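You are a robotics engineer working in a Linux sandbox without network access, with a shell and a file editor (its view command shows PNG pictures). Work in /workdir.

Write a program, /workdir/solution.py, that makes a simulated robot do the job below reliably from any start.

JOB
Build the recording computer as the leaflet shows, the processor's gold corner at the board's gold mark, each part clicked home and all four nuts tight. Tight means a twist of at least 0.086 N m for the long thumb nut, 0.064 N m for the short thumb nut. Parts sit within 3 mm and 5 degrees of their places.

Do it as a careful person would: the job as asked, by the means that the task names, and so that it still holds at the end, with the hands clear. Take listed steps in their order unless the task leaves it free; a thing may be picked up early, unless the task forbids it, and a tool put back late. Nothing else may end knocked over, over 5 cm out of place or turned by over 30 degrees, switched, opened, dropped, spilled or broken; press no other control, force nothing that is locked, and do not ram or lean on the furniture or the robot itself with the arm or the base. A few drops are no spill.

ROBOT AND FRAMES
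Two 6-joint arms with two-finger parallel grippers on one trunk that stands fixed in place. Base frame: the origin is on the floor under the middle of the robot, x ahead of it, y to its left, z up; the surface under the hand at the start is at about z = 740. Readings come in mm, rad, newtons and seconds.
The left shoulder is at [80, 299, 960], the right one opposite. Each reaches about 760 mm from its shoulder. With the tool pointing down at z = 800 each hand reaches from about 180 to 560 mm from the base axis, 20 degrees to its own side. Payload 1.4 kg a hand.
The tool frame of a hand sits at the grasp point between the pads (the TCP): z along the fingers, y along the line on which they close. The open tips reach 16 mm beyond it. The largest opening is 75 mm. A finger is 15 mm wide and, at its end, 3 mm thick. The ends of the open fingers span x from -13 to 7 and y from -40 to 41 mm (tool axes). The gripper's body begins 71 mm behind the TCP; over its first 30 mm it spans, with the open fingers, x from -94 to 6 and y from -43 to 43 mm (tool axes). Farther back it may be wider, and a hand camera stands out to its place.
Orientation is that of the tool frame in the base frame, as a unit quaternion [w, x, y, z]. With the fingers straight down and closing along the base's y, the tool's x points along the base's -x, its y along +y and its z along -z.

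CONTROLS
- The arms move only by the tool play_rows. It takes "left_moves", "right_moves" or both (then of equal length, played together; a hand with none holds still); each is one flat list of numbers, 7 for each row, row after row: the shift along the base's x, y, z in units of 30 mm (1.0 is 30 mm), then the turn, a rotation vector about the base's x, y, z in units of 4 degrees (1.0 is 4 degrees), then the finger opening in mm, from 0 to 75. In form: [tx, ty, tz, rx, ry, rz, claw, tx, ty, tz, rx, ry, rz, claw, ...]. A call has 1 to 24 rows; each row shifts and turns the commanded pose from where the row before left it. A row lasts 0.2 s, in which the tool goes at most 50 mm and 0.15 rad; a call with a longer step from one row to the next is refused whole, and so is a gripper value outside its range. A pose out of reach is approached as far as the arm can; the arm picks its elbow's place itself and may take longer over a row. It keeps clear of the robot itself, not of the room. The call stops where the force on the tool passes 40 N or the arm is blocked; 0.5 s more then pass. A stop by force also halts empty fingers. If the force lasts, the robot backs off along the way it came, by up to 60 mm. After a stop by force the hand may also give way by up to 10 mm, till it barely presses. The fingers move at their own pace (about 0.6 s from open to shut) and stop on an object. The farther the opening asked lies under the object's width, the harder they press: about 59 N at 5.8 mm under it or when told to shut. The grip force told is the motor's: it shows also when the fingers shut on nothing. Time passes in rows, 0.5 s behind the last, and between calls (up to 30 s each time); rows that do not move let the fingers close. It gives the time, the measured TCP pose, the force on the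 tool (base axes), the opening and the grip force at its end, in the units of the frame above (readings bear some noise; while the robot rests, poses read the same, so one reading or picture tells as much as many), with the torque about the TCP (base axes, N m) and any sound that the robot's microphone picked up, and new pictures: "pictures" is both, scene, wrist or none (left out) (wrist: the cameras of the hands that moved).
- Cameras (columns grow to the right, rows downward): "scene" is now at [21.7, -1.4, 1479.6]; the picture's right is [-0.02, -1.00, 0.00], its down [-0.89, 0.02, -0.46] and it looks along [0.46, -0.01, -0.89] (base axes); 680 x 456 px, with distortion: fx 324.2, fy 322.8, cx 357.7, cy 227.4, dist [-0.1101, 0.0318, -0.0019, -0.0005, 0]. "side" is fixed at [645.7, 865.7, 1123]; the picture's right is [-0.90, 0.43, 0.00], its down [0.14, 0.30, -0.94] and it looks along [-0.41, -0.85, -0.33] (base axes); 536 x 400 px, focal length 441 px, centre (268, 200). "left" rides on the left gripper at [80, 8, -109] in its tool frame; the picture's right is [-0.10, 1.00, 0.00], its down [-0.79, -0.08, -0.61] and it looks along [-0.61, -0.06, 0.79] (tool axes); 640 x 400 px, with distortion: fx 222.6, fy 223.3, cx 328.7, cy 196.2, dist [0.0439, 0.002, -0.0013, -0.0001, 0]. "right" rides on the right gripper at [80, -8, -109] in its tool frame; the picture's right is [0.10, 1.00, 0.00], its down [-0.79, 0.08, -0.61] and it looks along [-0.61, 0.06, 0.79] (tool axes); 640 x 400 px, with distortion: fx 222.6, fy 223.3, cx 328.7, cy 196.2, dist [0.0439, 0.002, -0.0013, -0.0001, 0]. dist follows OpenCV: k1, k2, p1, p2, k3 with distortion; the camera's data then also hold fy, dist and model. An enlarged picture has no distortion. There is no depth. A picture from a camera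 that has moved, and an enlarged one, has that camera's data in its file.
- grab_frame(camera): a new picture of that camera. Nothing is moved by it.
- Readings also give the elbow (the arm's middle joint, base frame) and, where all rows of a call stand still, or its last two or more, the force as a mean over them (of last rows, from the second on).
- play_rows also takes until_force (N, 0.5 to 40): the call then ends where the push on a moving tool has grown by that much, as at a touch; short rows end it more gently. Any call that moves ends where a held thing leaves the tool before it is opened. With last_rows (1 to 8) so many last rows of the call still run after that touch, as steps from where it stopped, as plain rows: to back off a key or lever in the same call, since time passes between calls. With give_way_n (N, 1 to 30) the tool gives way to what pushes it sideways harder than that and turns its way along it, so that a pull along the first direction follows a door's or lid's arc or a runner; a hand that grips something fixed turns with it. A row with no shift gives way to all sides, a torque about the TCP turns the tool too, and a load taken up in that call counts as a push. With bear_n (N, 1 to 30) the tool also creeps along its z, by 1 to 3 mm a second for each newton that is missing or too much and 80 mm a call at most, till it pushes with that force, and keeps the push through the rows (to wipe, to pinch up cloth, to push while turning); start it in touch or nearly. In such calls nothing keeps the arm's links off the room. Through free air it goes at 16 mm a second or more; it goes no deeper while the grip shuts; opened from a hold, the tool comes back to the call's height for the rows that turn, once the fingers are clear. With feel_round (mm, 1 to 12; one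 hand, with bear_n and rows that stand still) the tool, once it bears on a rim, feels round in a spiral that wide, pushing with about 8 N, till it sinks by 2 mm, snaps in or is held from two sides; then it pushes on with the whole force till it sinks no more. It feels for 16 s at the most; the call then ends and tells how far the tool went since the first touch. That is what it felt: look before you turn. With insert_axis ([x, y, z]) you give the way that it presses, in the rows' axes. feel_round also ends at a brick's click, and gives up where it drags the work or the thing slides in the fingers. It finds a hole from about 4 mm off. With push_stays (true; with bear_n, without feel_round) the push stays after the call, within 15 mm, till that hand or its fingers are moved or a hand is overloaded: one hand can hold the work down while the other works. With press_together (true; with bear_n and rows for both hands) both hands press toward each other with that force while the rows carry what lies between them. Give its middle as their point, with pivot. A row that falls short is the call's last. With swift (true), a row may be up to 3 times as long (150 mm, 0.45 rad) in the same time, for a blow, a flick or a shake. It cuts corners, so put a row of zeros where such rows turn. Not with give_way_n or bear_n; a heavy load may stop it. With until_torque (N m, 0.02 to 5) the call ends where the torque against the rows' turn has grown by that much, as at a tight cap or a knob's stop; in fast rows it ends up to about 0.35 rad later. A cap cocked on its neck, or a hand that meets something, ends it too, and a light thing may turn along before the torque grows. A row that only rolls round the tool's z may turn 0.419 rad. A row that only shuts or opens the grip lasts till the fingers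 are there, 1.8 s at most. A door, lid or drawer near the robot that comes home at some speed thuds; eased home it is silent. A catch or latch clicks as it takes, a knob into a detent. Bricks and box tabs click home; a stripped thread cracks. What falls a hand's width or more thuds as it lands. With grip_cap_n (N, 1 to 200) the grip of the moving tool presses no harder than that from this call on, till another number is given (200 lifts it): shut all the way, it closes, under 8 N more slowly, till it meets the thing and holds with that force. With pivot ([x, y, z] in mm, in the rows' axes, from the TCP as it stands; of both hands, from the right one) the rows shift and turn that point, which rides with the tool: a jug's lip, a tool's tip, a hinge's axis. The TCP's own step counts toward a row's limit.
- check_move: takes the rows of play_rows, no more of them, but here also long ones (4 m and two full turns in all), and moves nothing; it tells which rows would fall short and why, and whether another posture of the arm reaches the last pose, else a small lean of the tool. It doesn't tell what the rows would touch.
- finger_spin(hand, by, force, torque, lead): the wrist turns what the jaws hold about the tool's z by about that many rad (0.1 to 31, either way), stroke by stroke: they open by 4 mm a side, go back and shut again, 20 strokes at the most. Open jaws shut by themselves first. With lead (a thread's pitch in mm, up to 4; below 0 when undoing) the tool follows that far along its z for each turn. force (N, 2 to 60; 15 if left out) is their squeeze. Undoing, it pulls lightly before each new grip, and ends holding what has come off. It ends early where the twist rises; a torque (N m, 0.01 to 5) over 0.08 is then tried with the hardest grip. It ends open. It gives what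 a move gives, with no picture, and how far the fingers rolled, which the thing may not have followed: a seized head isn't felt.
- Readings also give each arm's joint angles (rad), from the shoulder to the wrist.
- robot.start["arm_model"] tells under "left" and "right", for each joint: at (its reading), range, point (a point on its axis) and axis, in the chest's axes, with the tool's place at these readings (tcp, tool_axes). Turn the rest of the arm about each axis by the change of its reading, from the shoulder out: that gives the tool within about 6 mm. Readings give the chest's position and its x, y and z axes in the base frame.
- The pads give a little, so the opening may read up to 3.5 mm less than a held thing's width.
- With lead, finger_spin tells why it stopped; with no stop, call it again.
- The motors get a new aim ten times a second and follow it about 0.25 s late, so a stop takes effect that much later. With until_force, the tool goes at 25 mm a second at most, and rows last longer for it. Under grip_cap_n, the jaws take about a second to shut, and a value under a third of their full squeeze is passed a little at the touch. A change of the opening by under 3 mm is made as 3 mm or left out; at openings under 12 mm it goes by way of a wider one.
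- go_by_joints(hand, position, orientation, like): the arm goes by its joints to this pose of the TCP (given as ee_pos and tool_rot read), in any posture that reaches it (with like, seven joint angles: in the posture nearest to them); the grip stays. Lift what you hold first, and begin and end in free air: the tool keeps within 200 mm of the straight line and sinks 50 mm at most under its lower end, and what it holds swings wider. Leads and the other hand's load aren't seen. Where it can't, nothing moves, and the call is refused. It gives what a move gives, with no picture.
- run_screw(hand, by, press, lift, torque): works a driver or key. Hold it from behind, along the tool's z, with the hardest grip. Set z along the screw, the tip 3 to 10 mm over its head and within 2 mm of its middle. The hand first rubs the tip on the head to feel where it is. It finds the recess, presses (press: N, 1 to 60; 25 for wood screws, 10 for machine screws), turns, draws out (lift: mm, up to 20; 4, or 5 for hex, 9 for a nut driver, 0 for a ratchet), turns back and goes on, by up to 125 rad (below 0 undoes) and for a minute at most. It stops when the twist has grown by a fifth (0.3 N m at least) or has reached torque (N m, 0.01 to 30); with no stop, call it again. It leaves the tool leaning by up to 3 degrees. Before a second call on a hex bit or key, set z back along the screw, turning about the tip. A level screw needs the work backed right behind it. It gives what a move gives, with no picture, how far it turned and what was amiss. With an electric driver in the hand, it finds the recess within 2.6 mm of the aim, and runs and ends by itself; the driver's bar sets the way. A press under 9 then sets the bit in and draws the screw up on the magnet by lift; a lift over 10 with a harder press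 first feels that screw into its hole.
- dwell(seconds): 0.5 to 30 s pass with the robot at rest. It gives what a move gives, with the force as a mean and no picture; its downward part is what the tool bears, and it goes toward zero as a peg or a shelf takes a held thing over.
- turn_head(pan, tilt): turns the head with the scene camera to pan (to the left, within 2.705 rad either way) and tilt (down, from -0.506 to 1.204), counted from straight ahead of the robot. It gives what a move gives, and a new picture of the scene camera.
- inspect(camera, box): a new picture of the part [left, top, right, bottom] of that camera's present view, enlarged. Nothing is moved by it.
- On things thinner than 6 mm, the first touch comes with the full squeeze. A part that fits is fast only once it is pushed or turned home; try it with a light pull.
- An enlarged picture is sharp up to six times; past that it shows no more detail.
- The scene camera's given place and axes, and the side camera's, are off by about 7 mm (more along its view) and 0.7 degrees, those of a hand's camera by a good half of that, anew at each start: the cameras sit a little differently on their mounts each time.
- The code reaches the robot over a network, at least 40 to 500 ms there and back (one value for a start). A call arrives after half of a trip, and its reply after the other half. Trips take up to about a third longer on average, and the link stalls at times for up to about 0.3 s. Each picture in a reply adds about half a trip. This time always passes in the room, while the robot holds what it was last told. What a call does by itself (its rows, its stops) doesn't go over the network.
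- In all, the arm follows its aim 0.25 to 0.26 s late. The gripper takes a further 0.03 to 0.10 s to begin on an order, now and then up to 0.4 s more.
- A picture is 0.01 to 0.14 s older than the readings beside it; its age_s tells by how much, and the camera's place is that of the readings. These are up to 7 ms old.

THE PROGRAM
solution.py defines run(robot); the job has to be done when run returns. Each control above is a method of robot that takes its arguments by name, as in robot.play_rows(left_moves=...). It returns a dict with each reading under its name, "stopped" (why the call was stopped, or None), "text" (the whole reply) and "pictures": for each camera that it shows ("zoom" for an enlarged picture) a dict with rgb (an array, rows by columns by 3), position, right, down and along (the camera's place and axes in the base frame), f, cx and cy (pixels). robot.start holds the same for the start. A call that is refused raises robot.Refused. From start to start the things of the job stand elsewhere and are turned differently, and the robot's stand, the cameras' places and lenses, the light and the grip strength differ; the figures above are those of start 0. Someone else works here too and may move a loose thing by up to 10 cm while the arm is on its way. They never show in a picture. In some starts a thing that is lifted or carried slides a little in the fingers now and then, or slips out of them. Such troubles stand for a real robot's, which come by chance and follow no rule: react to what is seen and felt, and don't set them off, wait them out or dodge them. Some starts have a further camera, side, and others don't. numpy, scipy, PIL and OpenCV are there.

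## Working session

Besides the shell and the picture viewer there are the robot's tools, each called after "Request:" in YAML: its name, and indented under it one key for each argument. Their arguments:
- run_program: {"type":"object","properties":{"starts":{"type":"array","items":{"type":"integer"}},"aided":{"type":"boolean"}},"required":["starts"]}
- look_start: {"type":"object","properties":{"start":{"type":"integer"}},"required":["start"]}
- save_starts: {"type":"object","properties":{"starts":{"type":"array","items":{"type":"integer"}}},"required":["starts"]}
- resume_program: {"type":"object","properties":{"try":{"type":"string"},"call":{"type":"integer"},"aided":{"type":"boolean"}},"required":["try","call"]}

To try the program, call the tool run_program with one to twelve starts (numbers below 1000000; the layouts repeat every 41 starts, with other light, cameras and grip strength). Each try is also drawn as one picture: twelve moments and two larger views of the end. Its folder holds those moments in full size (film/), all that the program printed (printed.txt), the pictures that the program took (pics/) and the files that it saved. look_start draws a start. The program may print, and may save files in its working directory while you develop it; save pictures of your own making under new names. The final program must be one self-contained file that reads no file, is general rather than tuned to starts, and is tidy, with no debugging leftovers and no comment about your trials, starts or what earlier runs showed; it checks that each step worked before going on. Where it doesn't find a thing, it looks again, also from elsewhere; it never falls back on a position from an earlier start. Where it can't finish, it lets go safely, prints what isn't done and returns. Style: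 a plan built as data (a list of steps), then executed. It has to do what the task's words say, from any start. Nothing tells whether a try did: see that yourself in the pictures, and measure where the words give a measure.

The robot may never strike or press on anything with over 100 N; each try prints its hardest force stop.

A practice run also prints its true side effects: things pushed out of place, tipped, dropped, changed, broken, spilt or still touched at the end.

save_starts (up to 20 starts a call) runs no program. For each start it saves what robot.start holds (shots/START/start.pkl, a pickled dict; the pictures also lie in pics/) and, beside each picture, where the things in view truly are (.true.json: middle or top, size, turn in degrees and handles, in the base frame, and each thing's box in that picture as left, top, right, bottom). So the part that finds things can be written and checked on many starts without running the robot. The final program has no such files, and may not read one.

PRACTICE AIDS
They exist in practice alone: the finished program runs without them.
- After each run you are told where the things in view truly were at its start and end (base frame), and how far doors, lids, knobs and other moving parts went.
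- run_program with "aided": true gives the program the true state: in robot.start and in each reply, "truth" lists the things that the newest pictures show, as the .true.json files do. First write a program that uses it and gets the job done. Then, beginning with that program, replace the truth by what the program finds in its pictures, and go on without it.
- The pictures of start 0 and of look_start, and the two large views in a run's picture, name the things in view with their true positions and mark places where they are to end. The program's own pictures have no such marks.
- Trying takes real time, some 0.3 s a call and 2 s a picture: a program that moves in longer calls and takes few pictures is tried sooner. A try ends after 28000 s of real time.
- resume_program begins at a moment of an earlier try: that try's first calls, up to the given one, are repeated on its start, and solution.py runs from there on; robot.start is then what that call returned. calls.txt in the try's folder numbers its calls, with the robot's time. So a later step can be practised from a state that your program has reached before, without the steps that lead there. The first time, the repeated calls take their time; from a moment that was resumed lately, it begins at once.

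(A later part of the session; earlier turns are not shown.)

Request:
run_program:
  starts: [0,1,2,3,4,5,6,7,8,9,10,11]

```text
start 0: the program ran to its end; ended at 548 s after 504 calls; force stops 0; side effects: rig memory1 is still touched; picture: runs/032_start0/film.png
truly, at the start (base frame, mm): open computer frame middle [380.0, 40.0, 791.0], turned -89.0 degrees; processor middle [437.0, -381.0, 769.0], turned -66.0 degrees; heat sink middle [447.0, -242.0, 760.0], turned 163.0 degrees; long thumb nut middle [221.0, -200.0, 773.0], turned 39.0 degrees; long thumb nut middle [250.0, -271.0, 773.0], turned 56.0 degrees; cooling fan middle [556.0, -251.0, 750.0], turned -92.0 degrees; memory stick middle [521.0, 365.0, 766.0], turned -94.0 degrees; memory stick middle [518.0, 331.0, 766.0], turned -94.0 degrees; memory stick middle [515.0, 299.0, 766.0], turned -94.0 degrees; memory stick middle [513.0, 267.0, 766.0], turned -94.0 degrees; chip cooler middle [613.0, -114.0, 750.0], turned -8.0 degrees; graphics card middle [330.0, 373.0, 780.0], turned -85.0 degrees; sound card middle [270.0, 387.0, 779.0], turned -85.0 degrees; short thumb nut middle [343.0, -302.0, 748.0], turned -158.0 degrees; short thumb nut middle [322.0, -401.0, 748.0], turned -3.0 degrees; drive middle [458.0, -428.0, 795.0], turned -66.0 degrees
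truly, at the end (base frame, mm): open computer frame middle [380.0, 40.0, 791.0], turned -89.0 degrees; processor middle [437.0, -381.0, 769.0], turned -66.0 degrees; heat sink middle [447.0, -242.0, 760.0], turned 163.0 degrees; long thumb nut middle [221.0, -200.0, 773.0], turned 39.0 degrees; long thumb nut middle [250.0, -271.0, 773.0], turned 56.0 degrees; cooling fan middle [556.0, -251.0, 750.0], turned -92.0 degrees; memory stick middle [520.0, 364.0, 766.0], turned -94.0 degrees; memory stick middle [422.0, 159.0, 801.0], turned -90.0 degrees; memory stick middle [422.0, -24.0, 786.0], turned -90.0 degrees; memory stick middle [421.0, 140.0, 786.0], turned -89.0 degrees; chip cooler middle [613.0, -114.0, 750.0], turned -8.0 degrees; graphics card middle [330.0, 373.0, 780.0], turned -85.0 degrees; sound card middle [270.0, 387.0, 779.0], turned -85.0 degrees; short thumb nut middle [343.0, -302.0, 748.0], turned -158.0 degrees; short thumb nut middle [322.0, -401.0, 748.0], turned -3.0 degrees; drive middle [458.0, -428.0, 795.0], turned -66.0 degrees

start 1: the program ran to its end; ended at 402 s after 287 calls; force stops 0; side effects: rig memory2 is still touched; picture: runs/032_start1/film.png
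truly, at the start (base frame, mm): open computer frame middle [467.0, 14.0, 791.0], turned -97.0 degrees; processor middle [467.0, -239.0, 769.0], turned -69.0 degrees; heat sink middle [659.0, -497.0, 760.0], turned -25.0 degrees; long thumb nut middle [285.0, -72.0, 763.0], turned -83.0 degrees; long thumb nut middle [281.0, -157.0, 763.0], turned 118.0 degrees; cooling fan middle [509.0, -460.0, 750.0], turned 74.0 degrees; memory stick middle [523.0, 360.0, 766.0], turned -89.0 degrees; memory stick middle [524.0, 325.0, 766.0], turned -89.0 degrees; memory stick middle [525.0, 293.0, 766.0], turned -89.0 degrees; memory stick middle [526.0, 261.0, 766.0], turned -89.0 degrees; chip cooler middle [686.0, -351.0, 750.0], turned -64.0 degrees; graphics card middle [467.0, 481.0, 752.0], turned 142.0 degrees; sound card middle [314.0, 349.0, 779.0], turned -95.0 degrees; short thumb nut middle [267.0, -359.0, 758.0], turned -137.0 degrees; short thumb nut middle [339.0, -245.0, 748.0], turned 57.0 degrees; drive middle [485.0, -288.0, 795.0], turned -69.0 degrees
truly, at the end (base frame, mm): open computer frame middle [467.0, 14.0, 791.0], turned -97.0 degrees; processor middle [467.0, -239.0, 769.0], turned -69.0 degrees; heat sink middle [659.0, -497.0, 760.0], turned -25.0 degrees; long thumb nut middle [285.0, -72.0, 763.0], turned -83.0 degrees; long thumb nut middle [281.0, -157.0, 763.0], turned 118.0 degrees; cooling fan middle [509.0, -460.0, 750.0], turned 74.0 degrees; memory stick middle [523.0, 360.0, 766.0], turned -89.0 degrees; memory stick middle [524.0, 325.0, 766.0], turned -89.0 degrees; memory stick middle [523.0, 130.0, 797.0], turned -98.0 degrees; memory stick middle [500.0, -55.0, 786.0], turned -97.0 degrees; chip cooler middle [686.0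, -351.0, 750.0], turned -64.0 degrees; graphics card middle [467.0, 481.0, 752.0], turned 142.0 degrees; sound card middle [314.0, 349.0, 779.0], turned -95.0 degrees; short thumb nut middle [267.0, -359.0, 758.0], turned -137.0 degrees; short thumb nut middle [339.0, -245.0, 748.0], turned 57.0 degrees; drive middle [485.0, -288.0, 795.0], turned -69.0 degrees

start 2: the program ran to its end; ended at 222 s after 195 calls; force stops 0; side effects: rig memory3 is still touched; picture: runs/032_start2/film.png
truly, at the start (base frame, mm): open computer frame middle [306.0, 127.0, 791.0], turned -94.0 degrees; processor middle [389.0, -265.0, 769.0], turned -73.0 degrees; heat sink middle [529.0, -122.0, 760.0], turned 79.0 degrees; long thumb nut middle [268.0, -108.0, 763.0], turned -11.0 degrees; long thumb nut middle [218.0, -164.0, 773.0], turned -112.0 degrees; cooling fan middle [418.0, -122.0, 750.0], turned -96.0 degrees; memory stick middle [500.0, 457.0, 766.0], turned -74.0 degrees; memory stick middle [509.0, 424.0, 766.0], turned -74.0 degrees; memory stick middle [518.0, 393.0, 766.0], turned -74.0 degrees; memory stick middle [527.0, 362.0, 766.0], turned -74.0 degrees; chip cooler middle [353.0, -112.0, 750.0], turned 0.0 degrees; graphics card middle [288.0, 440.0, 780.0], turned -83.0 degrees; sound card middle [214.0, 537.0, 757.0], turned -93.0 degrees; short thumb nut middle [212.0, -261.0, 759.0], turned -144.0 degrees; short thumb nut middle [286.0, -208.0, 748.0], turned -92.0 degrees; drive middle [405.0, -315.0, 795.0], turned -73.0 degrees
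truly, at the end (base frame, mm): open computer frame middle [307.0, 127.0, 791.0], turned -94.0 degrees; processor middle [389.0, -265.0, 769.0], turned -73.0 degrees; heat sink middle [529.0, -122.0, 760.0], turned 79.0 degrees; long thumb nut middle [268.0, -108.0, 763.0], turned -11.0 degrees; long thumb nut middle [218.0, -164.0, 773.0], turned -112.0 degrees; cooling fan middle [418.0, -122.0, 750.0], turned -96.0 degrees; memory stick middle [500.0, 457.0, 766.0], turned -74.0 degrees; memory stick middle [509.0, 424.0, 766.0], turned -74.0 degrees; memory stick middle [518.0, 393.0, 766.0], turned -74.0 degrees; memory stick middle [354.0, 224.0, 802.0], turned -94.0 degrees; chip cooler middle [353.0, -112.0, 750.0], turned 0.0 degrees; graphics card middle [288.0, 440.0, 780.0], turned -83.0 degrees; sound card middle [214.0, 537.0, 757.0], turned -93.0 degrees; short thumb nut middle [212.0, -261.0, 759.0], turned -144.0 degrees; short thumb nut middle [286.0, -208.0, 748.0], turned -92.0 degrees; drive middle [405.0, -315.0, 795.0], turned -73.0 degrees

start 3: the program ran to its end; ended at 419 s after 388 calls; force stops 0; side effects: rig memory1 is still touched; picture: runs/032_start3/film.png
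truly, at the start (base frame, mm): open computer frame middle [357.0, 131.0, 791.0], turned -4.0 degrees; processor middle [480.0, -239.0, 769.0], turned -120.0 degrees; heat sink middle [489.0, -79.0, 760.0], turned -2.0 degrees; long thumb nut middle [265.0, -106.0, 763.0], turned 59.0 degrees; long thumb nut middle [271.0, -197.0, 773.0], turned 44.0 degrees; cooling fan middle [341.0, -429.0, 750.0], turned -6.0 degrees; memory stick middle [436.0, 428.0, 766.0], turned -72.0 degrees; memory stick middle [447.0, 396.0, 766.0], turned -72.0 degrees; memory stick middle [457.0, 365.0, 766.0], turned -72.0 degrees; memory stick middle [467.0, 335.0, 766.0], turned -72.0 degrees; chip cooler middle [520.0, -419.0, 750.0], turned 36.0 degrees; graphics card middle [271.0, 416.0, 780.0], turned -77.0 degrees; sound card middle [210.0, 422.0, 779.0], turned -77.0 degrees; short thumb nut middle [276.0, -246.0, 758.0], turned -58.0 degrees; drive middle [453.0, -284.0, 795.0], turned -120.0 degrees; drive middle [435.0, -315.0, 795.0], turned -120.0 degrees
truly, at the end (base frame, mm): open computer frame middle [357.0, 131.0, 791.0], turned -4.0 degrees; processor middle [480.0, -239.0, 769.0], turned -120.0 degrees; heat sink middle [489.0, -79.0, 760.0], turned -2.0 degrees; long thumb nut middle [265.0, -106.0, 763.0], turned 59.0 degrees; long thumb nut middle [271.0, -197.0, 773.0], turned 44.0 degrees; cooling fan middle [341.0, -429.0, 750.0], turned -6.0 degrees; memory stick middle [437.0, 424.0, 766.0], turned -71.0 degrees; memory stick middle [444.0, 168.0, 802.0], turned 176.0 degrees; memory stick middle [238.0, 182.0, 786.0], turned 176.0 degrees; memory stick middle [423.0, 169.0, 786.0], turned 176.0 degrees; chip cooler middle [520.0, -419.0, 750.0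], turned 36.0 degrees; graphics card middle [271.0, 416.0, 780.0], turned -77.0 degrees; sound card middle [210.0, 422.0, 779.0], turned -77.0 degrees; short thumb nut middle [276.0, -246.0, 758.0], turned -58.0 degrees; drive middle [453.0, -284.0, 795.0], turned -120.0 degrees; drive middle [435.0, -315.0, 795.0], turned -120.0 degrees

start 4: the program ran to its end; ended at 354 s after 302 calls; force stops 0; side effects: rig memory2 is still touched; picture: runs/032_start4/film.png
truly, at the start (base frame, mm): open computer frame middle [393.0, 65.0, 791.0], turned -180.0 degrees; processor middle [468.0, -269.0, 769.0], turned -96.0 degrees; heat sink middle [371.0, -173.0, 760.0], turned -7.0 degrees; long thumb nut middle [213.0, -201.0, 773.0], turned 167.0 degrees; long thumb nut middle [232.0, -239.0, 773.0], turned -86.0 degrees; cooling fan middle [541.0, -472.0, 750.0], turned -67.0 degrees; memory stick middle [542.0, 401.0, 766.0], turned -90.0 degrees; memory stick middle [542.0, 367.0, 766.0], turned -90.0 degrees; memory stick middle [542.0, 335.0, 766.0], turned -90.0 degrees; memory stick middle [542.0, 303.0, 766.0], turned -90.0 degrees; chip cooler middle [328.0, -313.0, 750.0], turned -54.0 degrees; graphics card middle [435.0, 531.0, 752.0], turned -40.0 degrees; sound card middle [294.0, 343.0, 779.0], turned -72.0 degrees; short thumb nut middle [371.0, -248.0, 748.0], turned 74.0 degrees; short thumb nut middle [338.0, -377.0, 748.0], turned -142.0 degrees; drive middle [463.0, -321.0, 795.0], turned -96.0 degrees
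truly, at the end (base frame, mm): open computer frame middle [393.0, 65.0, 791.0], turned -180.0 degrees; processor middle [468.0, -269.0, 769.0], turned -96.0 degrees; heat sink middle [371.0, -173.0, 760.0], turned -7.0 degrees; long thumb nut middle [213.0, -201.0, 773.0], turned 167.0 degrees; long thumb nut middle [232.0, -239.0, 773.0], turned -86.0 degrees; cooling fan middle [541.0, -472.0, 750.0], turned -67.0 degrees; memory stick middle [542.0, 401.0, 766.0], turned -90.0 degrees; memory stick middle [542.0, 366.0, 766.0], turned -90.0 degrees; memory stick middle [329.0, 23.0, 802.0], turned 180.0 degrees; memory stick middle [493.0, 24.0, 786.0], turned -180.0 degrees; chip cooler middle [328.0, -313.0, 750.0], turned -54.0 degrees; graphics card middle [435.0, 531.0, 752.0], turned -40.0 degrees; sound card middle [294.0, 343.0, 779.0], turned -72.0 degrees; short thumb nut middle [371.0, -248.0, 748.0], turned 74.0 degrees; short thumb nut middle [338.0, -377.0, 748.0], turned -142.0 degrees; drive middle [463.0, -321.0, 795.0], turned -96.0 degrees

start 5: the program ran to its end; ended at 425 s after 303 calls; force stops 0; side effects: rig memory2 is still touched; picture: runs/032_start5/film.png
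truly, at the start (base frame, mm): open computer frame middle [412.0, 149.0, 791.0], turned 13.0 degrees; processor middle [561.0, -211.0, 769.0], turned -107.0 degrees; heat sink middle [362.0, -260.0, 760.0], turned 161.0 degrees; long thumb nut middle [231.0, -101.0, 773.0], turned 41.0 degrees; long thumb nut middle [239.0, -160.0, 773.0], turned -96.0 degrees; cooling fan middle [462.0, -392.0, 750.0], turned 128.0 degrees; memory stick middle [475.0, 449.0, 766.0], turned -88.0 degrees; memory stick middle [476.0, 414.0, 766.0], turned -88.0 degrees; memory stick middle [477.0, 382.0, 766.0], turned -88.0 degrees; memory stick middle [479.0, 350.0, 766.0], turned -88.0 degrees; chip cooler middle [438.0, -62.0, 750.0], turned 30.0 degrees; graphics card middle [479.0, 533.0, 752.0], turned -172.0 degrees; sound card middle [249.0, 543.0, 757.0], turned -83.0 degrees; short thumb nut middle [213.0, -261.0, 758.0], turned 75.0 degrees; short thumb nut middle [278.0, -373.0, 748.0], turned 90.0 degrees; drive middle [546.0, -261.0, 795.0], turned -107.0 degrees
truly, at the end (base frame, mm): open computer frame middle [412.0, 149.0, 791.0], turned 13.0 degrees; processor middle [561.0, -211.0, 769.0], turned -107.0 degrees; heat sink middle [362.0, -260.0, 760.0], turned 161.0 degrees; long thumb nut middle [231.0, -101.0, 773.0], turned 41.0 degrees; long thumb nut middle [239.0, -160.0, 773.0], turned -96.0 degrees; cooling fan middle [462.0, -392.0, 750.0], turned 128.0 degrees; memory stick middle [475.0, 448.0, 766.0], turned -87.0 degrees; memory stick middle [476.0, 414.0, 766.0], turned -87.0 degrees; memory stick middle [284.0, 163.0, 804.0], turned -167.0 degrees; memory stick middle [465.0, 204.0, 786.0], turned -167.0 degrees; chip cooler middle [438.0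, -62.0, 750.0], turned 30.0 degrees; graphics card middle [479.0, 533.0, 752.0], turned -172.0 degrees; sound card middle [249.0, 543.0, 757.0], turned -83.0 degrees; short thumb nut middle [213.0, -261.0, 758.0], turned 75.0 degrees; short thumb nut middle [278.0, -373.0, 748.0], turned 90.0 degrees; drive middle [546.0, -261.0, 795.0], turned -107.0 degrees

start 6: the program ran to its end; ended at 260 s after 186 calls; force stops 0; side effects: rig memory3 is still touched; picture: runs/032_start6/film.png
truly, at the start (base frame, mm): open computer frame middle [390.0, 150.0, 791.0], turned 174.0 degrees; processor middle [467.0, -180.0, 769.0], turned -86.0 degrees; heat sink middle [351.0, -107.0, 760.0], turned 87.0 degrees; long thumb nut middle [234.0, -76.0, 763.0], turned 155.0 degrees; long thumb nut middle [287.0, -208.0, 748.0], turned -89.0 degrees; cooling fan middle [318.0, -325.0, 750.0], turned -92.0 degrees; memory stick middle [485.0, 435.0, 766.0], turned -91.0 degrees; memory stick middle [485.0, 401.0, 766.0], turned -91.0 degrees; memory stick middle [484.0, 369.0, 766.0], turned -91.0 degrees; memory stick middle [484.0, 337.0, 766.0], turned -91.0 degrees; chip cooler middle [582.0, -189.0, 750.0], turned -106.0 degrees; graphics card middle [561.0, 519.0, 752.0], turned 174.0 degrees; sound card middle [256.0, 481.0, 779.0], turned -83.0 degrees; short thumb nut middle [369.0, -227.0, 748.0], turned 140.0 degrees; short thumb nut middle [384.0, -290.0, 748.0], turned 64.0 degrees; drive middle [470.0, -232.0, 795.0], turned -86.0 degrees
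truly, at the end (base frame, mm): open computer frame middle [390.0, 150.0, 791.0], turned 174.0 degrees; processor middle [467.0, -180.0, 769.0], turned -86.0 degrees; heat sink middle [351.0, -107.0, 760.0], turned 87.0 degrees; long thumb nut middle [234.0, -76.0, 763.0], turned 155.0 degrees; long thumb nut middle [287.0, -208.0, 748.0], turned -89.0 degrees; cooling fan middle [318.0, -325.0, 750.0], turned -92.0 degrees; memory stick middle [485.0, 435.0, 766.0], turned -91.0 degrees; memory stick middle [485.0, 401.0, 766.0], turned -91.0 degrees; memory stick middle [484.0, 369.0, 766.0], turned -91.0 degrees; memory stick middle [484.0, 97.0, 801.0], turned -6.0 degrees; chip cooler middle [582.0, -189.0, 750.0], turned -106.0 degrees; graphics card middle [561.0, 519.0, 752.0], turned 174.0 degrees; sound card middle [256.0, 481.0, 779.0], turned -83.0 degrees; short thumb nut middle [369.0, -227.0, 748.0], turned 140.0 degrees; short thumb nut middle [384.0, -290.0, 748.0], turned 64.0 degrees; drive middle [470.0, -232.0, 795.0], turned -86.0 degrees

start 7: the program ran to its end; ended at 263 s after 235 calls; force stops 1, the hardest at 41 N; side effects: rig memory3 is still touched; picture: runs/032_start7/film.png
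truly, at the start (base frame, mm): open computer frame middle [469.0, 88.0, 791.0], turned -3.0 degrees; processor middle [558.0, -268.0, 769.0], turned -60.0 degrees; heat sink middle [437.0, -204.0, 760.0], turned -108.0 degrees; long thumb nut middle [308.0, -84.0, 763.0], turned -48.0 degrees; long thumb nut middle [305.0, -152.0, 763.0], turned 2.0 degrees; cooling fan middle [543.0, -118.0, 750.0], turned -113.0 degrees; memory stick middle [538.0, 400.0, 766.0], turned -68.0 degrees; memory stick middle [551.0, 368.0, 766.0], turned -68.0 degrees; memory stick middle [563.0, 338.0, 766.0], turned -68.0 degrees; memory stick middle [575.0, 309.0, 766.0], turned -68.0 degrees; chip cooler middle [471.0, -470.0, 750.0], turned -103.0 degrees; graphics card middle [385.0, 368.0, 780.0], turned -92.0 degrees; sound card middle [275.0, 416.0, 753.0], turned -98.0 degrees; short thumb nut middle [333.0, -261.0, 758.0], turned 129.0 degrees; short thumb nut middle [387.0, -324.0, 749.0], turned 87.0 degrees; drive middle [584.0, -313.0, 795.0], turned -60.0 degrees
truly, at the end (base frame, mm): open computer frame middle [469.0, 88.0, 791.0], turned -3.0 degrees; processor middle [558.0, -268.0, 769.0], turned -60.0 degrees; heat sink middle [437.0, -204.0, 760.0], turned -108.0 degrees; long thumb nut middle [308.0, -84.0, 763.0], turned -48.0 degrees; long thumb nut middle [305.0, -152.0, 763.0], turned 2.0 degrees; cooling fan middle [543.0, -118.0, 750.0], turned -113.0 degrees; memory stick middle [539.0, 400.0, 766.0], turned -68.0 degrees; memory stick middle [552.0, 368.0, 766.0], turned -68.0 degrees; memory stick middle [564.0, 339.0, 766.0], turned -68.0 degrees; memory stick middle [557.0, 125.0, 801.0], turned 177.0 degrees; chip cooler middle [471.0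, -470.0, 750.0], turned -103.0 degrees; graphics card middle [385.0, 368.0, 780.0], turned -92.0 degrees; sound card middle [275.0, 416.0, 753.0], turned -98.0 degrees; short thumb nut middle [333.0, -261.0, 758.0], turned 129.0 degrees; short thumb nut middle [387.0, -324.0, 749.0], turned 87.0 degrees; drive middle [584.0, -313.0, 795.0], turned -60.0 degrees

start 8: the program ran to its end; ended at 303 s after 283 calls; force stops 0; side effects: rig memory1 is still touched; picture: runs/032_start8/film.png
truly, at the start (base frame, mm): open computer frame middle [442.0, -45.0, 791.0], turned -87.0 degrees; processor middle [606.0, -332.0, 769.0], turned -100.0 degrees; heat sink middle [464.0, -424.0, 760.0], turned 71.0 degrees; long thumb nut middle [404.0, -274.0, 763.0], turned 30.0 degrees; long thumb nut middle [299.0, -288.0, 773.0], turned -81.0 degrees; cooling fan middle [323.0, -526.0, 750.0], turned -27.0 degrees; memory stick middle [584.0, 302.0, 766.0], turned -83.0 degrees; memory stick middle [588.0, 268.0, 766.0], turned -83.0 degrees; memory stick middle [592.0, 236.0, 766.0], turned -83.0 degrees; memory stick middle [595.0, 204.0, 766.0], turned -83.0 degrees; chip cooler middle [487.0, -282.0, 750.0], turned -169.0 degrees; graphics card middle [361.0, 271.0, 780.0], turned -88.0 degrees; sound card middle [302.0, 288.0, 779.0], turned -88.0 degrees; short thumb nut middle [305.0, -379.0, 758.0], turned -85.0 degrees; short thumb nut middle [363.0, -442.0, 748.0], turned 164.0 degrees; drive middle [597.0, -383.0, 795.0], turned -100.0 degrees
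truly, at the end (base frame, mm): open computer frame middle [442.0, -45.0, 791.0], turned -87.0 degrees; processor middle [606.0, -332.0, 769.0], turned -100.0 degrees; heat sink middle [464.0, -424.0, 760.0], turned 71.0 degrees; long thumb nut middle [404.0, -274.0, 763.0], turned 30.0 degrees; long thumb nut middle [299.0, -288.0, 773.0], turned -81.0 degrees; cooling fan middle [323.0, -526.0, 750.0], turned -27.0 degrees; memory stick middle [584.0, 302.0, 766.0], turned -84.0 degrees; memory stick middle [486.0, -106.0, 802.0], turned -87.0 degrees; memory stick middle [591.0, 236.0, 766.0], turned -84.0 degrees; memory stick middle [479.0, 57.0, 786.0], turned -87.0 degrees; chip cooler middle [487.0, -282.0, 750.0], turned -169.0 degrees; graphics card middle [361.0, 271.0, 780.0], turned -88.0 degrees; sound card middle [302.0, 288.0, 779.0], turned -88.0 degrees; short thumb nut middle [305.0, -379.0, 758.0], turned -85.0 degrees; short thumb nut middle [363.0, -442.0, 748.0], turned 164.0 degrees; drive middle [597.0, -383.0, 795.0], turned -100.0 degrees

start 9: the program ran to its end; ended at 225 s after 220 calls; force stops 0; side effects: rig memory3 is still touched; picture: runs/032_start9/film.png
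truly, at the start (base frame, mm): open computer frame middle [417.0, -6.0, 791.0], turned -2.0 degrees; processor middle [537.0, -227.0, 769.0], turned -59.0 degrees; heat sink middle [381.0, -250.0, 760.0], turned -88.0 degrees; long thumb nut middle [313.0, -197.0, 763.0], turned -66.0 degrees; long thumb nut middle [268.0, -234.0, 773.0], turned 125.0 degrees; cooling fan middle [307.0, -457.0, 750.0], turned 74.0 degrees; memory stick middle [462.0, 363.0, 766.0], turned -68.0 degrees; memory stick middle [474.0, 331.0, 766.0], turned -68.0 degrees; memory stick middle [486.0, 301.0, 766.0], turned -68.0 degrees; memory stick middle [498.0, 271.0, 766.0], turned -68.0 degrees; chip cooler middle [373.0, -369.0, 750.0], turned 7.0 degrees; graphics card middle [322.0, 379.0, 780.0], turned -91.0 degrees; sound card middle [377.0, 547.0, 748.0], turned -38.0 degrees; short thumb nut middle [220.0, -296.0, 748.0], turned 89.0 degrees; short thumb nut middle [309.0, -349.0, 748.0], turned -113.0 degrees; drive middle [563.0, -272.0, 795.0], turned -59.0 degrees
truly, at the end (base frame, mm): open computer frame middle [417.0, -6.0, 791.0], turned -2.0 degrees; processor middle [537.0, -227.0, 769.0], turned -59.0 degrees; heat sink middle [381.0, -250.0, 760.0], turned -88.0 degrees; long thumb nut middle [313.0, -197.0, 763.0], turned -66.0 degrees; long thumb nut middle [268.0, -234.0, 773.0], turned 125.0 degrees; cooling fan middle [307.0, -457.0, 750.0], turned 74.0 degrees; memory stick middle [462.0, 363.0, 766.0], turned -68.0 degrees; memory stick middle [474.0, 331.0, 766.0], turned -68.0 degrees; memory stick middle [486.0, 301.0, 766.0], turned -68.0 degrees; memory stick middle [481.0, 35.0, 800.0], turned 179.0 degrees; chip cooler middle [373.0, -369.0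, 750.0], turned 7.0 degrees; graphics card middle [322.0, 379.0, 780.0], turned -91.0 degrees; sound card middle [377.0, 547.0, 748.0], turned -38.0 degrees; short thumb nut middle [220.0, -296.0, 748.0], turned 89.0 degrees; short thumb nut middle [309.0, -349.0, 748.0], turned -113.0 degrees; drive middle [563.0, -272.0, 795.0], turned -59.0 degrees

start 10: the program ran to its end; ended at 310 s after 210 calls; force stops 0; side effects: rig memory3 is still touched; picture: runs/032_start10/film.png
truly, at the start (base frame, mm): open computer frame middle [407.0, 41.0, 791.0], turned -88.0 degrees; processor middle [519.0, -271.0, 769.0], turned -115.0 degrees; heat sink middle [358.0, -226.0, 760.0], turned -86.0 degrees; long thumb nut middle [285.0, -201.0, 763.0], turned -28.0 degrees; long thumb nut middle [189.0, -264.0, 773.0], turned -97.0 degrees; cooling fan middle [361.0, -378.0, 750.0], turned -102.0 degrees; memory stick middle [506.0, 419.0, 766.0], turned -92.0 degrees; memory stick middle [504.0, 385.0, 766.0], turned -92.0 degrees; memory stick middle [503.0, 353.0, 766.0], turned -92.0 degrees; memory stick middle [502.0, 321.0, 766.0], turned -92.0 degrees; chip cooler middle [206.0, -114.0, 750.0], turned 141.0 degrees; graphics card middle [361.0, 427.0, 752.0], turned 96.0 degrees; sound card middle [220.0, 395.0, 779.0], turned -94.0 degrees; short thumb nut middle [275.0, -251.0, 748.0], turned -171.0 degrees; short thumb nut middle [274.0, -354.0, 748.0], turned -40.0 degrees; drive middle [496.0, -318.0, 795.0], turned -115.0 degrees
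truly, at the end (base frame, mm): open computer frame middle [407.0, 41.0, 791.0], turned -88.0 degrees; processor middle [519.0, -271.0, 769.0], turned -115.0 degrees; heat sink middle [358.0, -226.0, 760.0], turned -86.0 degrees; long thumb nut middle [285.0, -201.0, 763.0], turned -28.0 degrees; long thumb nut middle [189.0, -264.0, 773.0], turned -97.0 degrees; cooling fan middle [361.0, -378.0, 750.0], turned -102.0 degrees; memory stick middle [506.0, 417.0, 766.0], turned -92.0 degrees; memory stick middle [504.0, 385.0, 766.0], turned -92.0 degrees; memory stick middle [503.0, 353.0, 766.0], turned -92.0 degrees; memory stick middle [442.0, 142.0, 801.0], turned -88.0 degrees; chip cooler middle [206.0, -114.0, 750.0], turned 141.0 degrees; graphics card middle [361.0, 427.0, 752.0], turned 96.0 degrees; sound card middle [220.0, 395.0, 779.0], turned -94.0 degrees; short thumb nut middle [275.0, -251.0, 748.0], turned -171.0 degrees; short thumb nut middle [274.0, -354.0, 748.0], turned -40.0 degrees; drive middle [496.0, -318.0, 795.0], turned -115.0 degrees

start 11: the program ran to its end; ended at 439 s after 410 calls; force stops 0; side effects: none; picture: runs/032_start11/film.png
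truly, at the start (base frame, mm): open computer frame middle [328.0, -29.0, 791.0], turned -86.0 degrees; processor middle [478.0, -280.0, 769.0], turned -89.0 degrees; heat sink middle [298.0, -328.0, 760.0], turned -93.0 degrees; long thumb nut middle [237.0, -256.0, 763.0], turned -170.0 degrees; long thumb nut middle [210.0, -328.0, 773.0], turned 102.0 degrees; cooling fan middle [332.0, -510.0, 750.0], turned 132.0 degrees; memory stick middle [420.0, 335.0, 766.0], turned -86.0 degrees; memory stick middle [422.0, 301.0, 766.0], turned -86.0 degrees; memory stick middle [424.0, 269.0, 766.0], turned -86.0 degrees; memory stick middle [426.0, 237.0, 766.0], turned -86.0 degrees; chip cooler middle [516.0, -91.0, 750.0], turned 58.0 degrees; graphics card middle [276.0, 298.0, 780.0], turned -89.0 degrees; sound card middle [216.0, 316.0, 779.0], turned -89.0 degrees; short thumb nut middle [184.0, -397.0, 758.0], turned -95.0 degrees; short thumb nut middle [382.0, -417.0, 748.0], turned 20.0 degrees; drive middle [479.0, -332.0, 795.0], turned -89.0 degrees
truly, at the end (base frame, mm): open computer frame middle [328.0, -29.0, 791.0], turned -86.0 degrees; processor middle [478.0, -280.0, 769.0], turned -89.0 degrees; heat sink middle [298.0, -328.0, 760.0], turned -93.0 degrees; long thumb nut middle [237.0, -256.0, 763.0], turned -170.0 degrees; long thumb nut middle [210.0, -328.0, 773.0], turned 102.0 degrees; cooling fan middle [332.0, -510.0, 750.0], turned 132.0 degrees; memory stick middle [420.0, 333.0, 766.0], turned -86.0 degrees; memory stick middle [376.0, -111.0, 786.0], turned -86.0 degrees; memory stick middle [361.0, 96.0, 786.0], turned -86.0 degrees; memory stick middle [374.0, -90.0, 786.0], turned -86.0 degrees; chip cooler middle [516.0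, -91.0, 750.0], turned 58.0 degrees; graphics card middle [276.0, 298.0, 780.0], turned -89.0 degrees; sound card middle [216.0, 316.0, 779.0], turned -89.0 degrees; short thumb nut middle [184.0, -397.0, 758.0], turned -95.0 degrees; short thumb nut middle [382.0, -417.0, 748.0], turned 20.0 degrees; drive middle [479.0, -332.0, 795.0], turned -89.0 degrees
```

```bash
cd /workdir; ls; ls runs | tail -30; cat exp/stick.py | tail -150
```

```text
build.py
ck
dev
exp
pics
runs
shots
snap
solution.py
src
src_030
start0
v
023_start0
024_start0
025_start0
026_start0
027_start0
028_start0
029_start0
030_start0
030_start1
030_start2
030_start3
030_start4
030_start5
030_start6
030_start8
031_start0
031_start1
031_start4
032_start0
032_start1
032_start10
032_start11
032_start2
032_start3
032_start4
032_start5
032_start6
032_start7
032_start8
032_start9
import sys,os; sys.path.insert(0,'/workdir/src')
from i_job import *
def trial(w,arm,G,v):
    H=inv(arm.hold); s=1 if apply(H,12*Z)[1]>=0 else -1
    def P(dx=0,dy=0,h=0,tilt=0): return G@shift(dx,s*dy,h)@about((0,s*66.7,0),turn(X*-s*rad(tilt)))@H
    def log(tag,T):
        e=step_to(inv(G)@T@arm.hold,inv(G)@arm.pose@arm.hold); R=G[:3,:3].T
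        c=apply(inv(G)@arm.pose@arm.hold,[(0,s*66.7,0),(0,-s*66.7,0)])
        LOG('  st',v,tag,'low',c[0]-(0,s*66.7,0),'high',c[1]+(0,s*66.7,0),'F',R@arm.read('force'),'T',10*R@arm.read('wrist_torque'),'s',s,w.rig.sounds)
    ax,ay=G[:3,0],G[:3,1]
    def play(tag,A,B,n,fx=0,fy=0):
        rows=[arm.command_for(nudged(A,step_to(A,B)*(k+1)/n),(fx*np.sin(PI*(k+1)/2)*ax+fy*np.sin(PI*k/2)*ay)*(k<n-1)) for k in range(n)]
        r=arm.play(rows); log(tag+(' STOP' if r['stopped'] else ''),B)
    if v=='plain':
        play('down',P(h=9),P(h=-1.5),5)
    elif v=='dither':
        play('down',P(h=9),P(h=2.5),3)
        play('dith',P(h=2.5),P(h=1),13,2.5,2.5)
        play('end',P(h=1),P(h=-1.5),2)
    else:
        t=4 if v=='tilt4d' else 2.5; f=2.5*v.endswith('d')
        A=P(dy=-2.5,h=8.5,tilt=t); w.move(arm,A,6,0.5); log('over',A)
        B=P(dy=-2.5,h=1.5,tilt=t); play('down',A,B,4)
        if f: play('dith',B,B,9,f)
        C=P(dy=3,h=1.5,tilt=t); play('slide',B,C,4)
        D=P(dy=2,h=1.5); play('level',C,D,9,0.6*f)
        play('end',D,P(dy=0.3,h=-1.5),3)
    return arm.pose[2,3]-P()[2,3]
def run(robot):
    w,_=RESUME(robot,lambda spy: Worker(spy,[s.kind for s in PLAN]),PLAN); n=int(os.getcwd().split('start')[-1])
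    w.prepare(); V=['plain','dither','tilt','tiltd','tilt4d']; rng=np.random.default_rng(n)
    for i,step in enumerate([s for s in PLAN if s.kind is MEMORY][n%2:][:3]):
        try:
            LOG('=====',step.name); arm,seat=w.fetch(step); thing=arm.held
            order=list(rng.permutation(V))[:3]; real=V[1+(n+i)%4]
            for k,v in enumerate(order+[real]*2):
                G=w.align(arm,seat,step.rise); w.rig.sounds=''
                h=trial(w,arm,G,v); LOG('RESULT',v,'%.1f'%h,'tilt %.0f'%np.degrees(np.arccos(-arm.pose[2,2])),w.rig.sounds)
                if k>=3 and h<4.5 and 'snap' not in w.rig.sounds: w.press(arm,G,22); LOG('PRESSED',v,w.rig.sounds)
                if 'snap' in w.rig.sounds: break
                w.move(arm,shift(z=step.rise+12)@G@inv(arm.hold),4); arm.grasped=arm.hold,1.0,arm.grasped[2]
            else:
                return
            w.let_go(arm,15,shift(z=HOVER)); thing.seat,thing.pose=seat,w.bench.frame.pose@seat
            w.bench.follow_frame(); w.confirm(arm,thing,step)
        except Trouble as t:
            LOG('TROUBLE',t); w.recover(t)
            if w.bench.holder(): return
```

```bash
cd /workdir; for s in 0 1 2 3 4 5 6 7 8 9 10 11; do echo "== $s"; grep -E "RESULT|PRESSED" runs/032_start$s/log.txt | cut -c1-120; done
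```

```text
== 0
RESULT tilt 3.8 tilt 1 @98/124 cpu27
RESULT tilt4d 4.3 tilt 1 @122/151 cpu29
RESULT tiltd 4.1 tilt 1 @153/183 cpu31
RESULT dither 3.1 tilt 1 @174/204 cpu33
PRESSED dither heard: snap @180/210 cpu33
RESULT tilt4d 3.8 tilt 15 @218/256 cpu40
RESULT dither 3.9 tilt 15 @239/277 cpu42
RESULT tilt 3.1 tilt 14 @271/308 cpu44
RESULT tilt 3.4 tilt 14 @301/337 cpu46
PRESSED tilt @311/346 cpu46
RESULT tilt 3.3 tilt 17 @340/375 cpu47
PRESSED tilt heard: snap @349/384 cpu47
RESULT plain 3.6 tilt 0 @386/426 cpu54
RESULT tilt 4.3 tilt 0 @417/456 cpu56
RESULT tiltd 3.1 tilt 1 @444/484 cpu58
RESULT tiltd 4.3 tilt 1 @464/507 cpu60
PRESSED tiltd @473/515 cpu60
RESULT tiltd 5.7 tilt 4 @503/547 cpu62
== 1
RESULT tilt4d 3.5 tilt 30 @91/148 cpu25
RESULT plain 4.4 tilt 30 @112/172 cpu26
RESULT dither 3.7 tilt 29 @126/190 cpu28
RESULT tilt 3.9 tilt 30 @152/223 cpu30
PRESSED tilt heard: snap @159/232 cpu30
RESULT tiltd 4.1 tilt 13 @207/299 cpu36
RESULT plain 4.0 tilt 14 @221/315 cpu38
RESULT dither 4.4 tilt 14 @237/335 cpu39
RESULT tiltd 5.1 tilt 14 @261/367 cpu41
RESULT tiltd 4.7 tilt 13 @286/400 cpu43
== 2
RESULT tilt 3.2 tilt 15 @90/113 cpu26
RESULT tilt4d 2.7 tilt 16 @109/134 cpu28
RESULT tiltd 2.8 tilt 17 @132/158 cpu30
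RESULT tiltd 3.1 tilt 18 @158/184 cpu32
PRESSED tiltd @164/190 cpu32
RESULT tiltd 3.2 tilt 20 @185/212 cpu34
PRESSED tiltd @194/221 cpu34
== 3
RESULT tilt4d 3.7 tilt 0 @94/124 cpu32
RESULT tilt 3.4 tilt 0 @120/147 cpu34
RESULT dither 3.5 tilt 2 @134/161 cpu36
RESULT tilt4d 3.6 tilt 1 @164/190 cpu38
PRESSED tilt4d heard: snap @171/196 cpu38
RESULT tiltd 3.1 tilt 1 @219/253 cpu47
RESULT plain 0.8 tilt 2 heard: snap @236/267 cpu49
RESULT plain 4.1 tilt 0 @276/314 cpu57
RESULT dither 3.7 tilt 1 @296/332 cpu58
RESULT tilt4d 4.1 tilt 1 @322/358 cpu60
RESULT tilt 3.5 tilt 1 @342/377 cpu62
PRESSED tilt @351/385 cpu62
RESULT tilt 3.7 tilt 1 @378/409 cpu64
PRESSED tilt @387/417 cpu64
== 4
RESULT tilt 4.9 tilt 15 @96/127 cpu27
RESULT tilt4d 4.5 tilt 16 @122/156 cpu29
RESULT plain 4.0 tilt 15 @137/170 cpu31
RESULT dither 3.8 tilt 15 @154/188 cpu33
PRESSED dither heard: snap @162/197 cpu33
RESULT plain 4.0 tilt 1 @202/248 cpu42
RESULT dither 2.9 tilt 0 @217/264 cpu44
RESULT tiltd 4.4 tilt 1 @244/293 cpu46
RESULT tilt 3.9 tilt 1 @263/313 cpu47
PRESSED tilt @272/322 cpu47
RESULT tilt 2.3 tilt 0 @293/344 cpu49
PRESSED tilt @301/352 cpu49
== 5
RESULT tilt4d 4.6 tilt 0 @100/153 cpu28
RESULT tiltd 3.7 tilt 1 @123/183 cpu30
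RESULT dither 4.0 tilt 1 @143/208 cpu32
RESULT tilt 4.0 tilt 0 @167/238 cpu34
PRESSED tilt heard: snap @175/247 cpu35
RESULT dither 2.7 tilt 0 @206/297 cpu43
RESULT tilt4d 3.6 tilt 1 @224/323 cpu45
RESULT tilt 2.8 tilt 1 @246/350 cpu47
RESULT tiltd 2.2 tilt 0 @265/376 cpu48
PRESSED tiltd @272/384 cpu48
RESULT tiltd 3.1 tilt 2 @293/412 cpu50
PRESSED tiltd @302/423 cpu50
== 6
RESULT tilt 4.3 tilt 3 @88/139 cpu32
RESULT tilt4d 4.9 tilt 2 @113/171 cpu34
RESULT plain 5.3 tilt 1 @125/184 cpu36
RESULT tiltd 4.9 tilt 3 @145/210 cpu38
RESULT tiltd 4.3 tilt 3 @175/247 cpu40
PRESSED tiltd @185/258 cpu40
== 7
RESULT tilt 3.3 tilt 30 @115/154 cpu47
RESULT plain 4.1 tilt 32 @135/170 cpu49
RESULT tilt4d 3.4 tilt 31 @161/195 cpu51
RESULT tilt 2.7 tilt 31 @191/222 cpu53
PRESSED tilt @200/231 cpu54
RESULT tilt 3.4 tilt 33 @224/253 cpu55
PRESSED tilt @234/262 cpu55
== 8
RESULT tiltd 3.6 tilt 15 @96/118 cpu26
RESULT plain 4.3 tilt 15 @112/132 cpu27
RESULT dither 4.6 tilt 15 @128/147 cpu29
RESULT dither 4.3 tilt 15 @145/163 cpu31
PRESSED dither heard: snap @151/169 cpu31
RESULT plain 3.8 tilt 46 @191/217 cpu43
RESULT dither 4.5 tilt 45 @210/234 cpu44
RESULT tiltd 3.4 tilt 45 @233/257 cpu45
RESULT tilt 5.0 tilt 46 @261/282 cpu47
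RESULT tilt 4.6 tilt 46 @282/301 cpu48
== 9
RESULT tilt4d 3.9 tilt 14 @100/118 cpu29
RESULT tiltd 3.6 tilt 14 @131/147 cpu31
RESULT plain 4.2 tilt 15 @148/160 cpu33
RESULT tilt 3.3 tilt 14 @174/184 cpu35
PRESSED tilt @183/192 cpu35
RESULT tilt 3.7 tilt 16 @209/215 cpu37
PRESSED tilt @219/223 cpu37
== 10
RESULT tiltd 4.2 tilt 1 @86/151 cpu37
RESULT tilt 5.0 tilt 1 @115/186 cpu40
RESULT tilt4d 5.2 tilt 1 @148/229 cpu42
RESULT tiltd 4.6 tilt 1 @178/268 cpu44
RESULT tiltd 3.8 tilt 1 @200/297 cpu45
PRESSED tiltd @209/308 cpu46
== 11
RESULT dither 4.2 tilt 15 @94/130 cpu35
RESULT tilt4d 3.7 tilt 15 @128/163 cpu37
RESULT tilt 4.2 tilt 15 @155/188 cpu39
RESULT tilt4d 3.3 tilt 15 @178/211 cpu41
PRESSED tilt4d heard: snap @185/217 cpu41
RESULT tilt4d 5.6 tilt 2 @227/264 cpu48
RESULT tilt 5.2 tilt 1 @256/290 cpu50
RESULT dither 2.5 tilt 2 heard: snap @273/306 cpu52
RESULT plain 4.1 tilt 15 @308/348 cpu60
RESULT tilt 3.9 tilt 14 @343/380 cpu61
RESULT dither 3.7 tilt 15 @365/400 cpu63
RESULT tilt 4.0 tilt 15 @397/429 cpu65
PRESSED tilt heard: snap @404/435 cpu65
```

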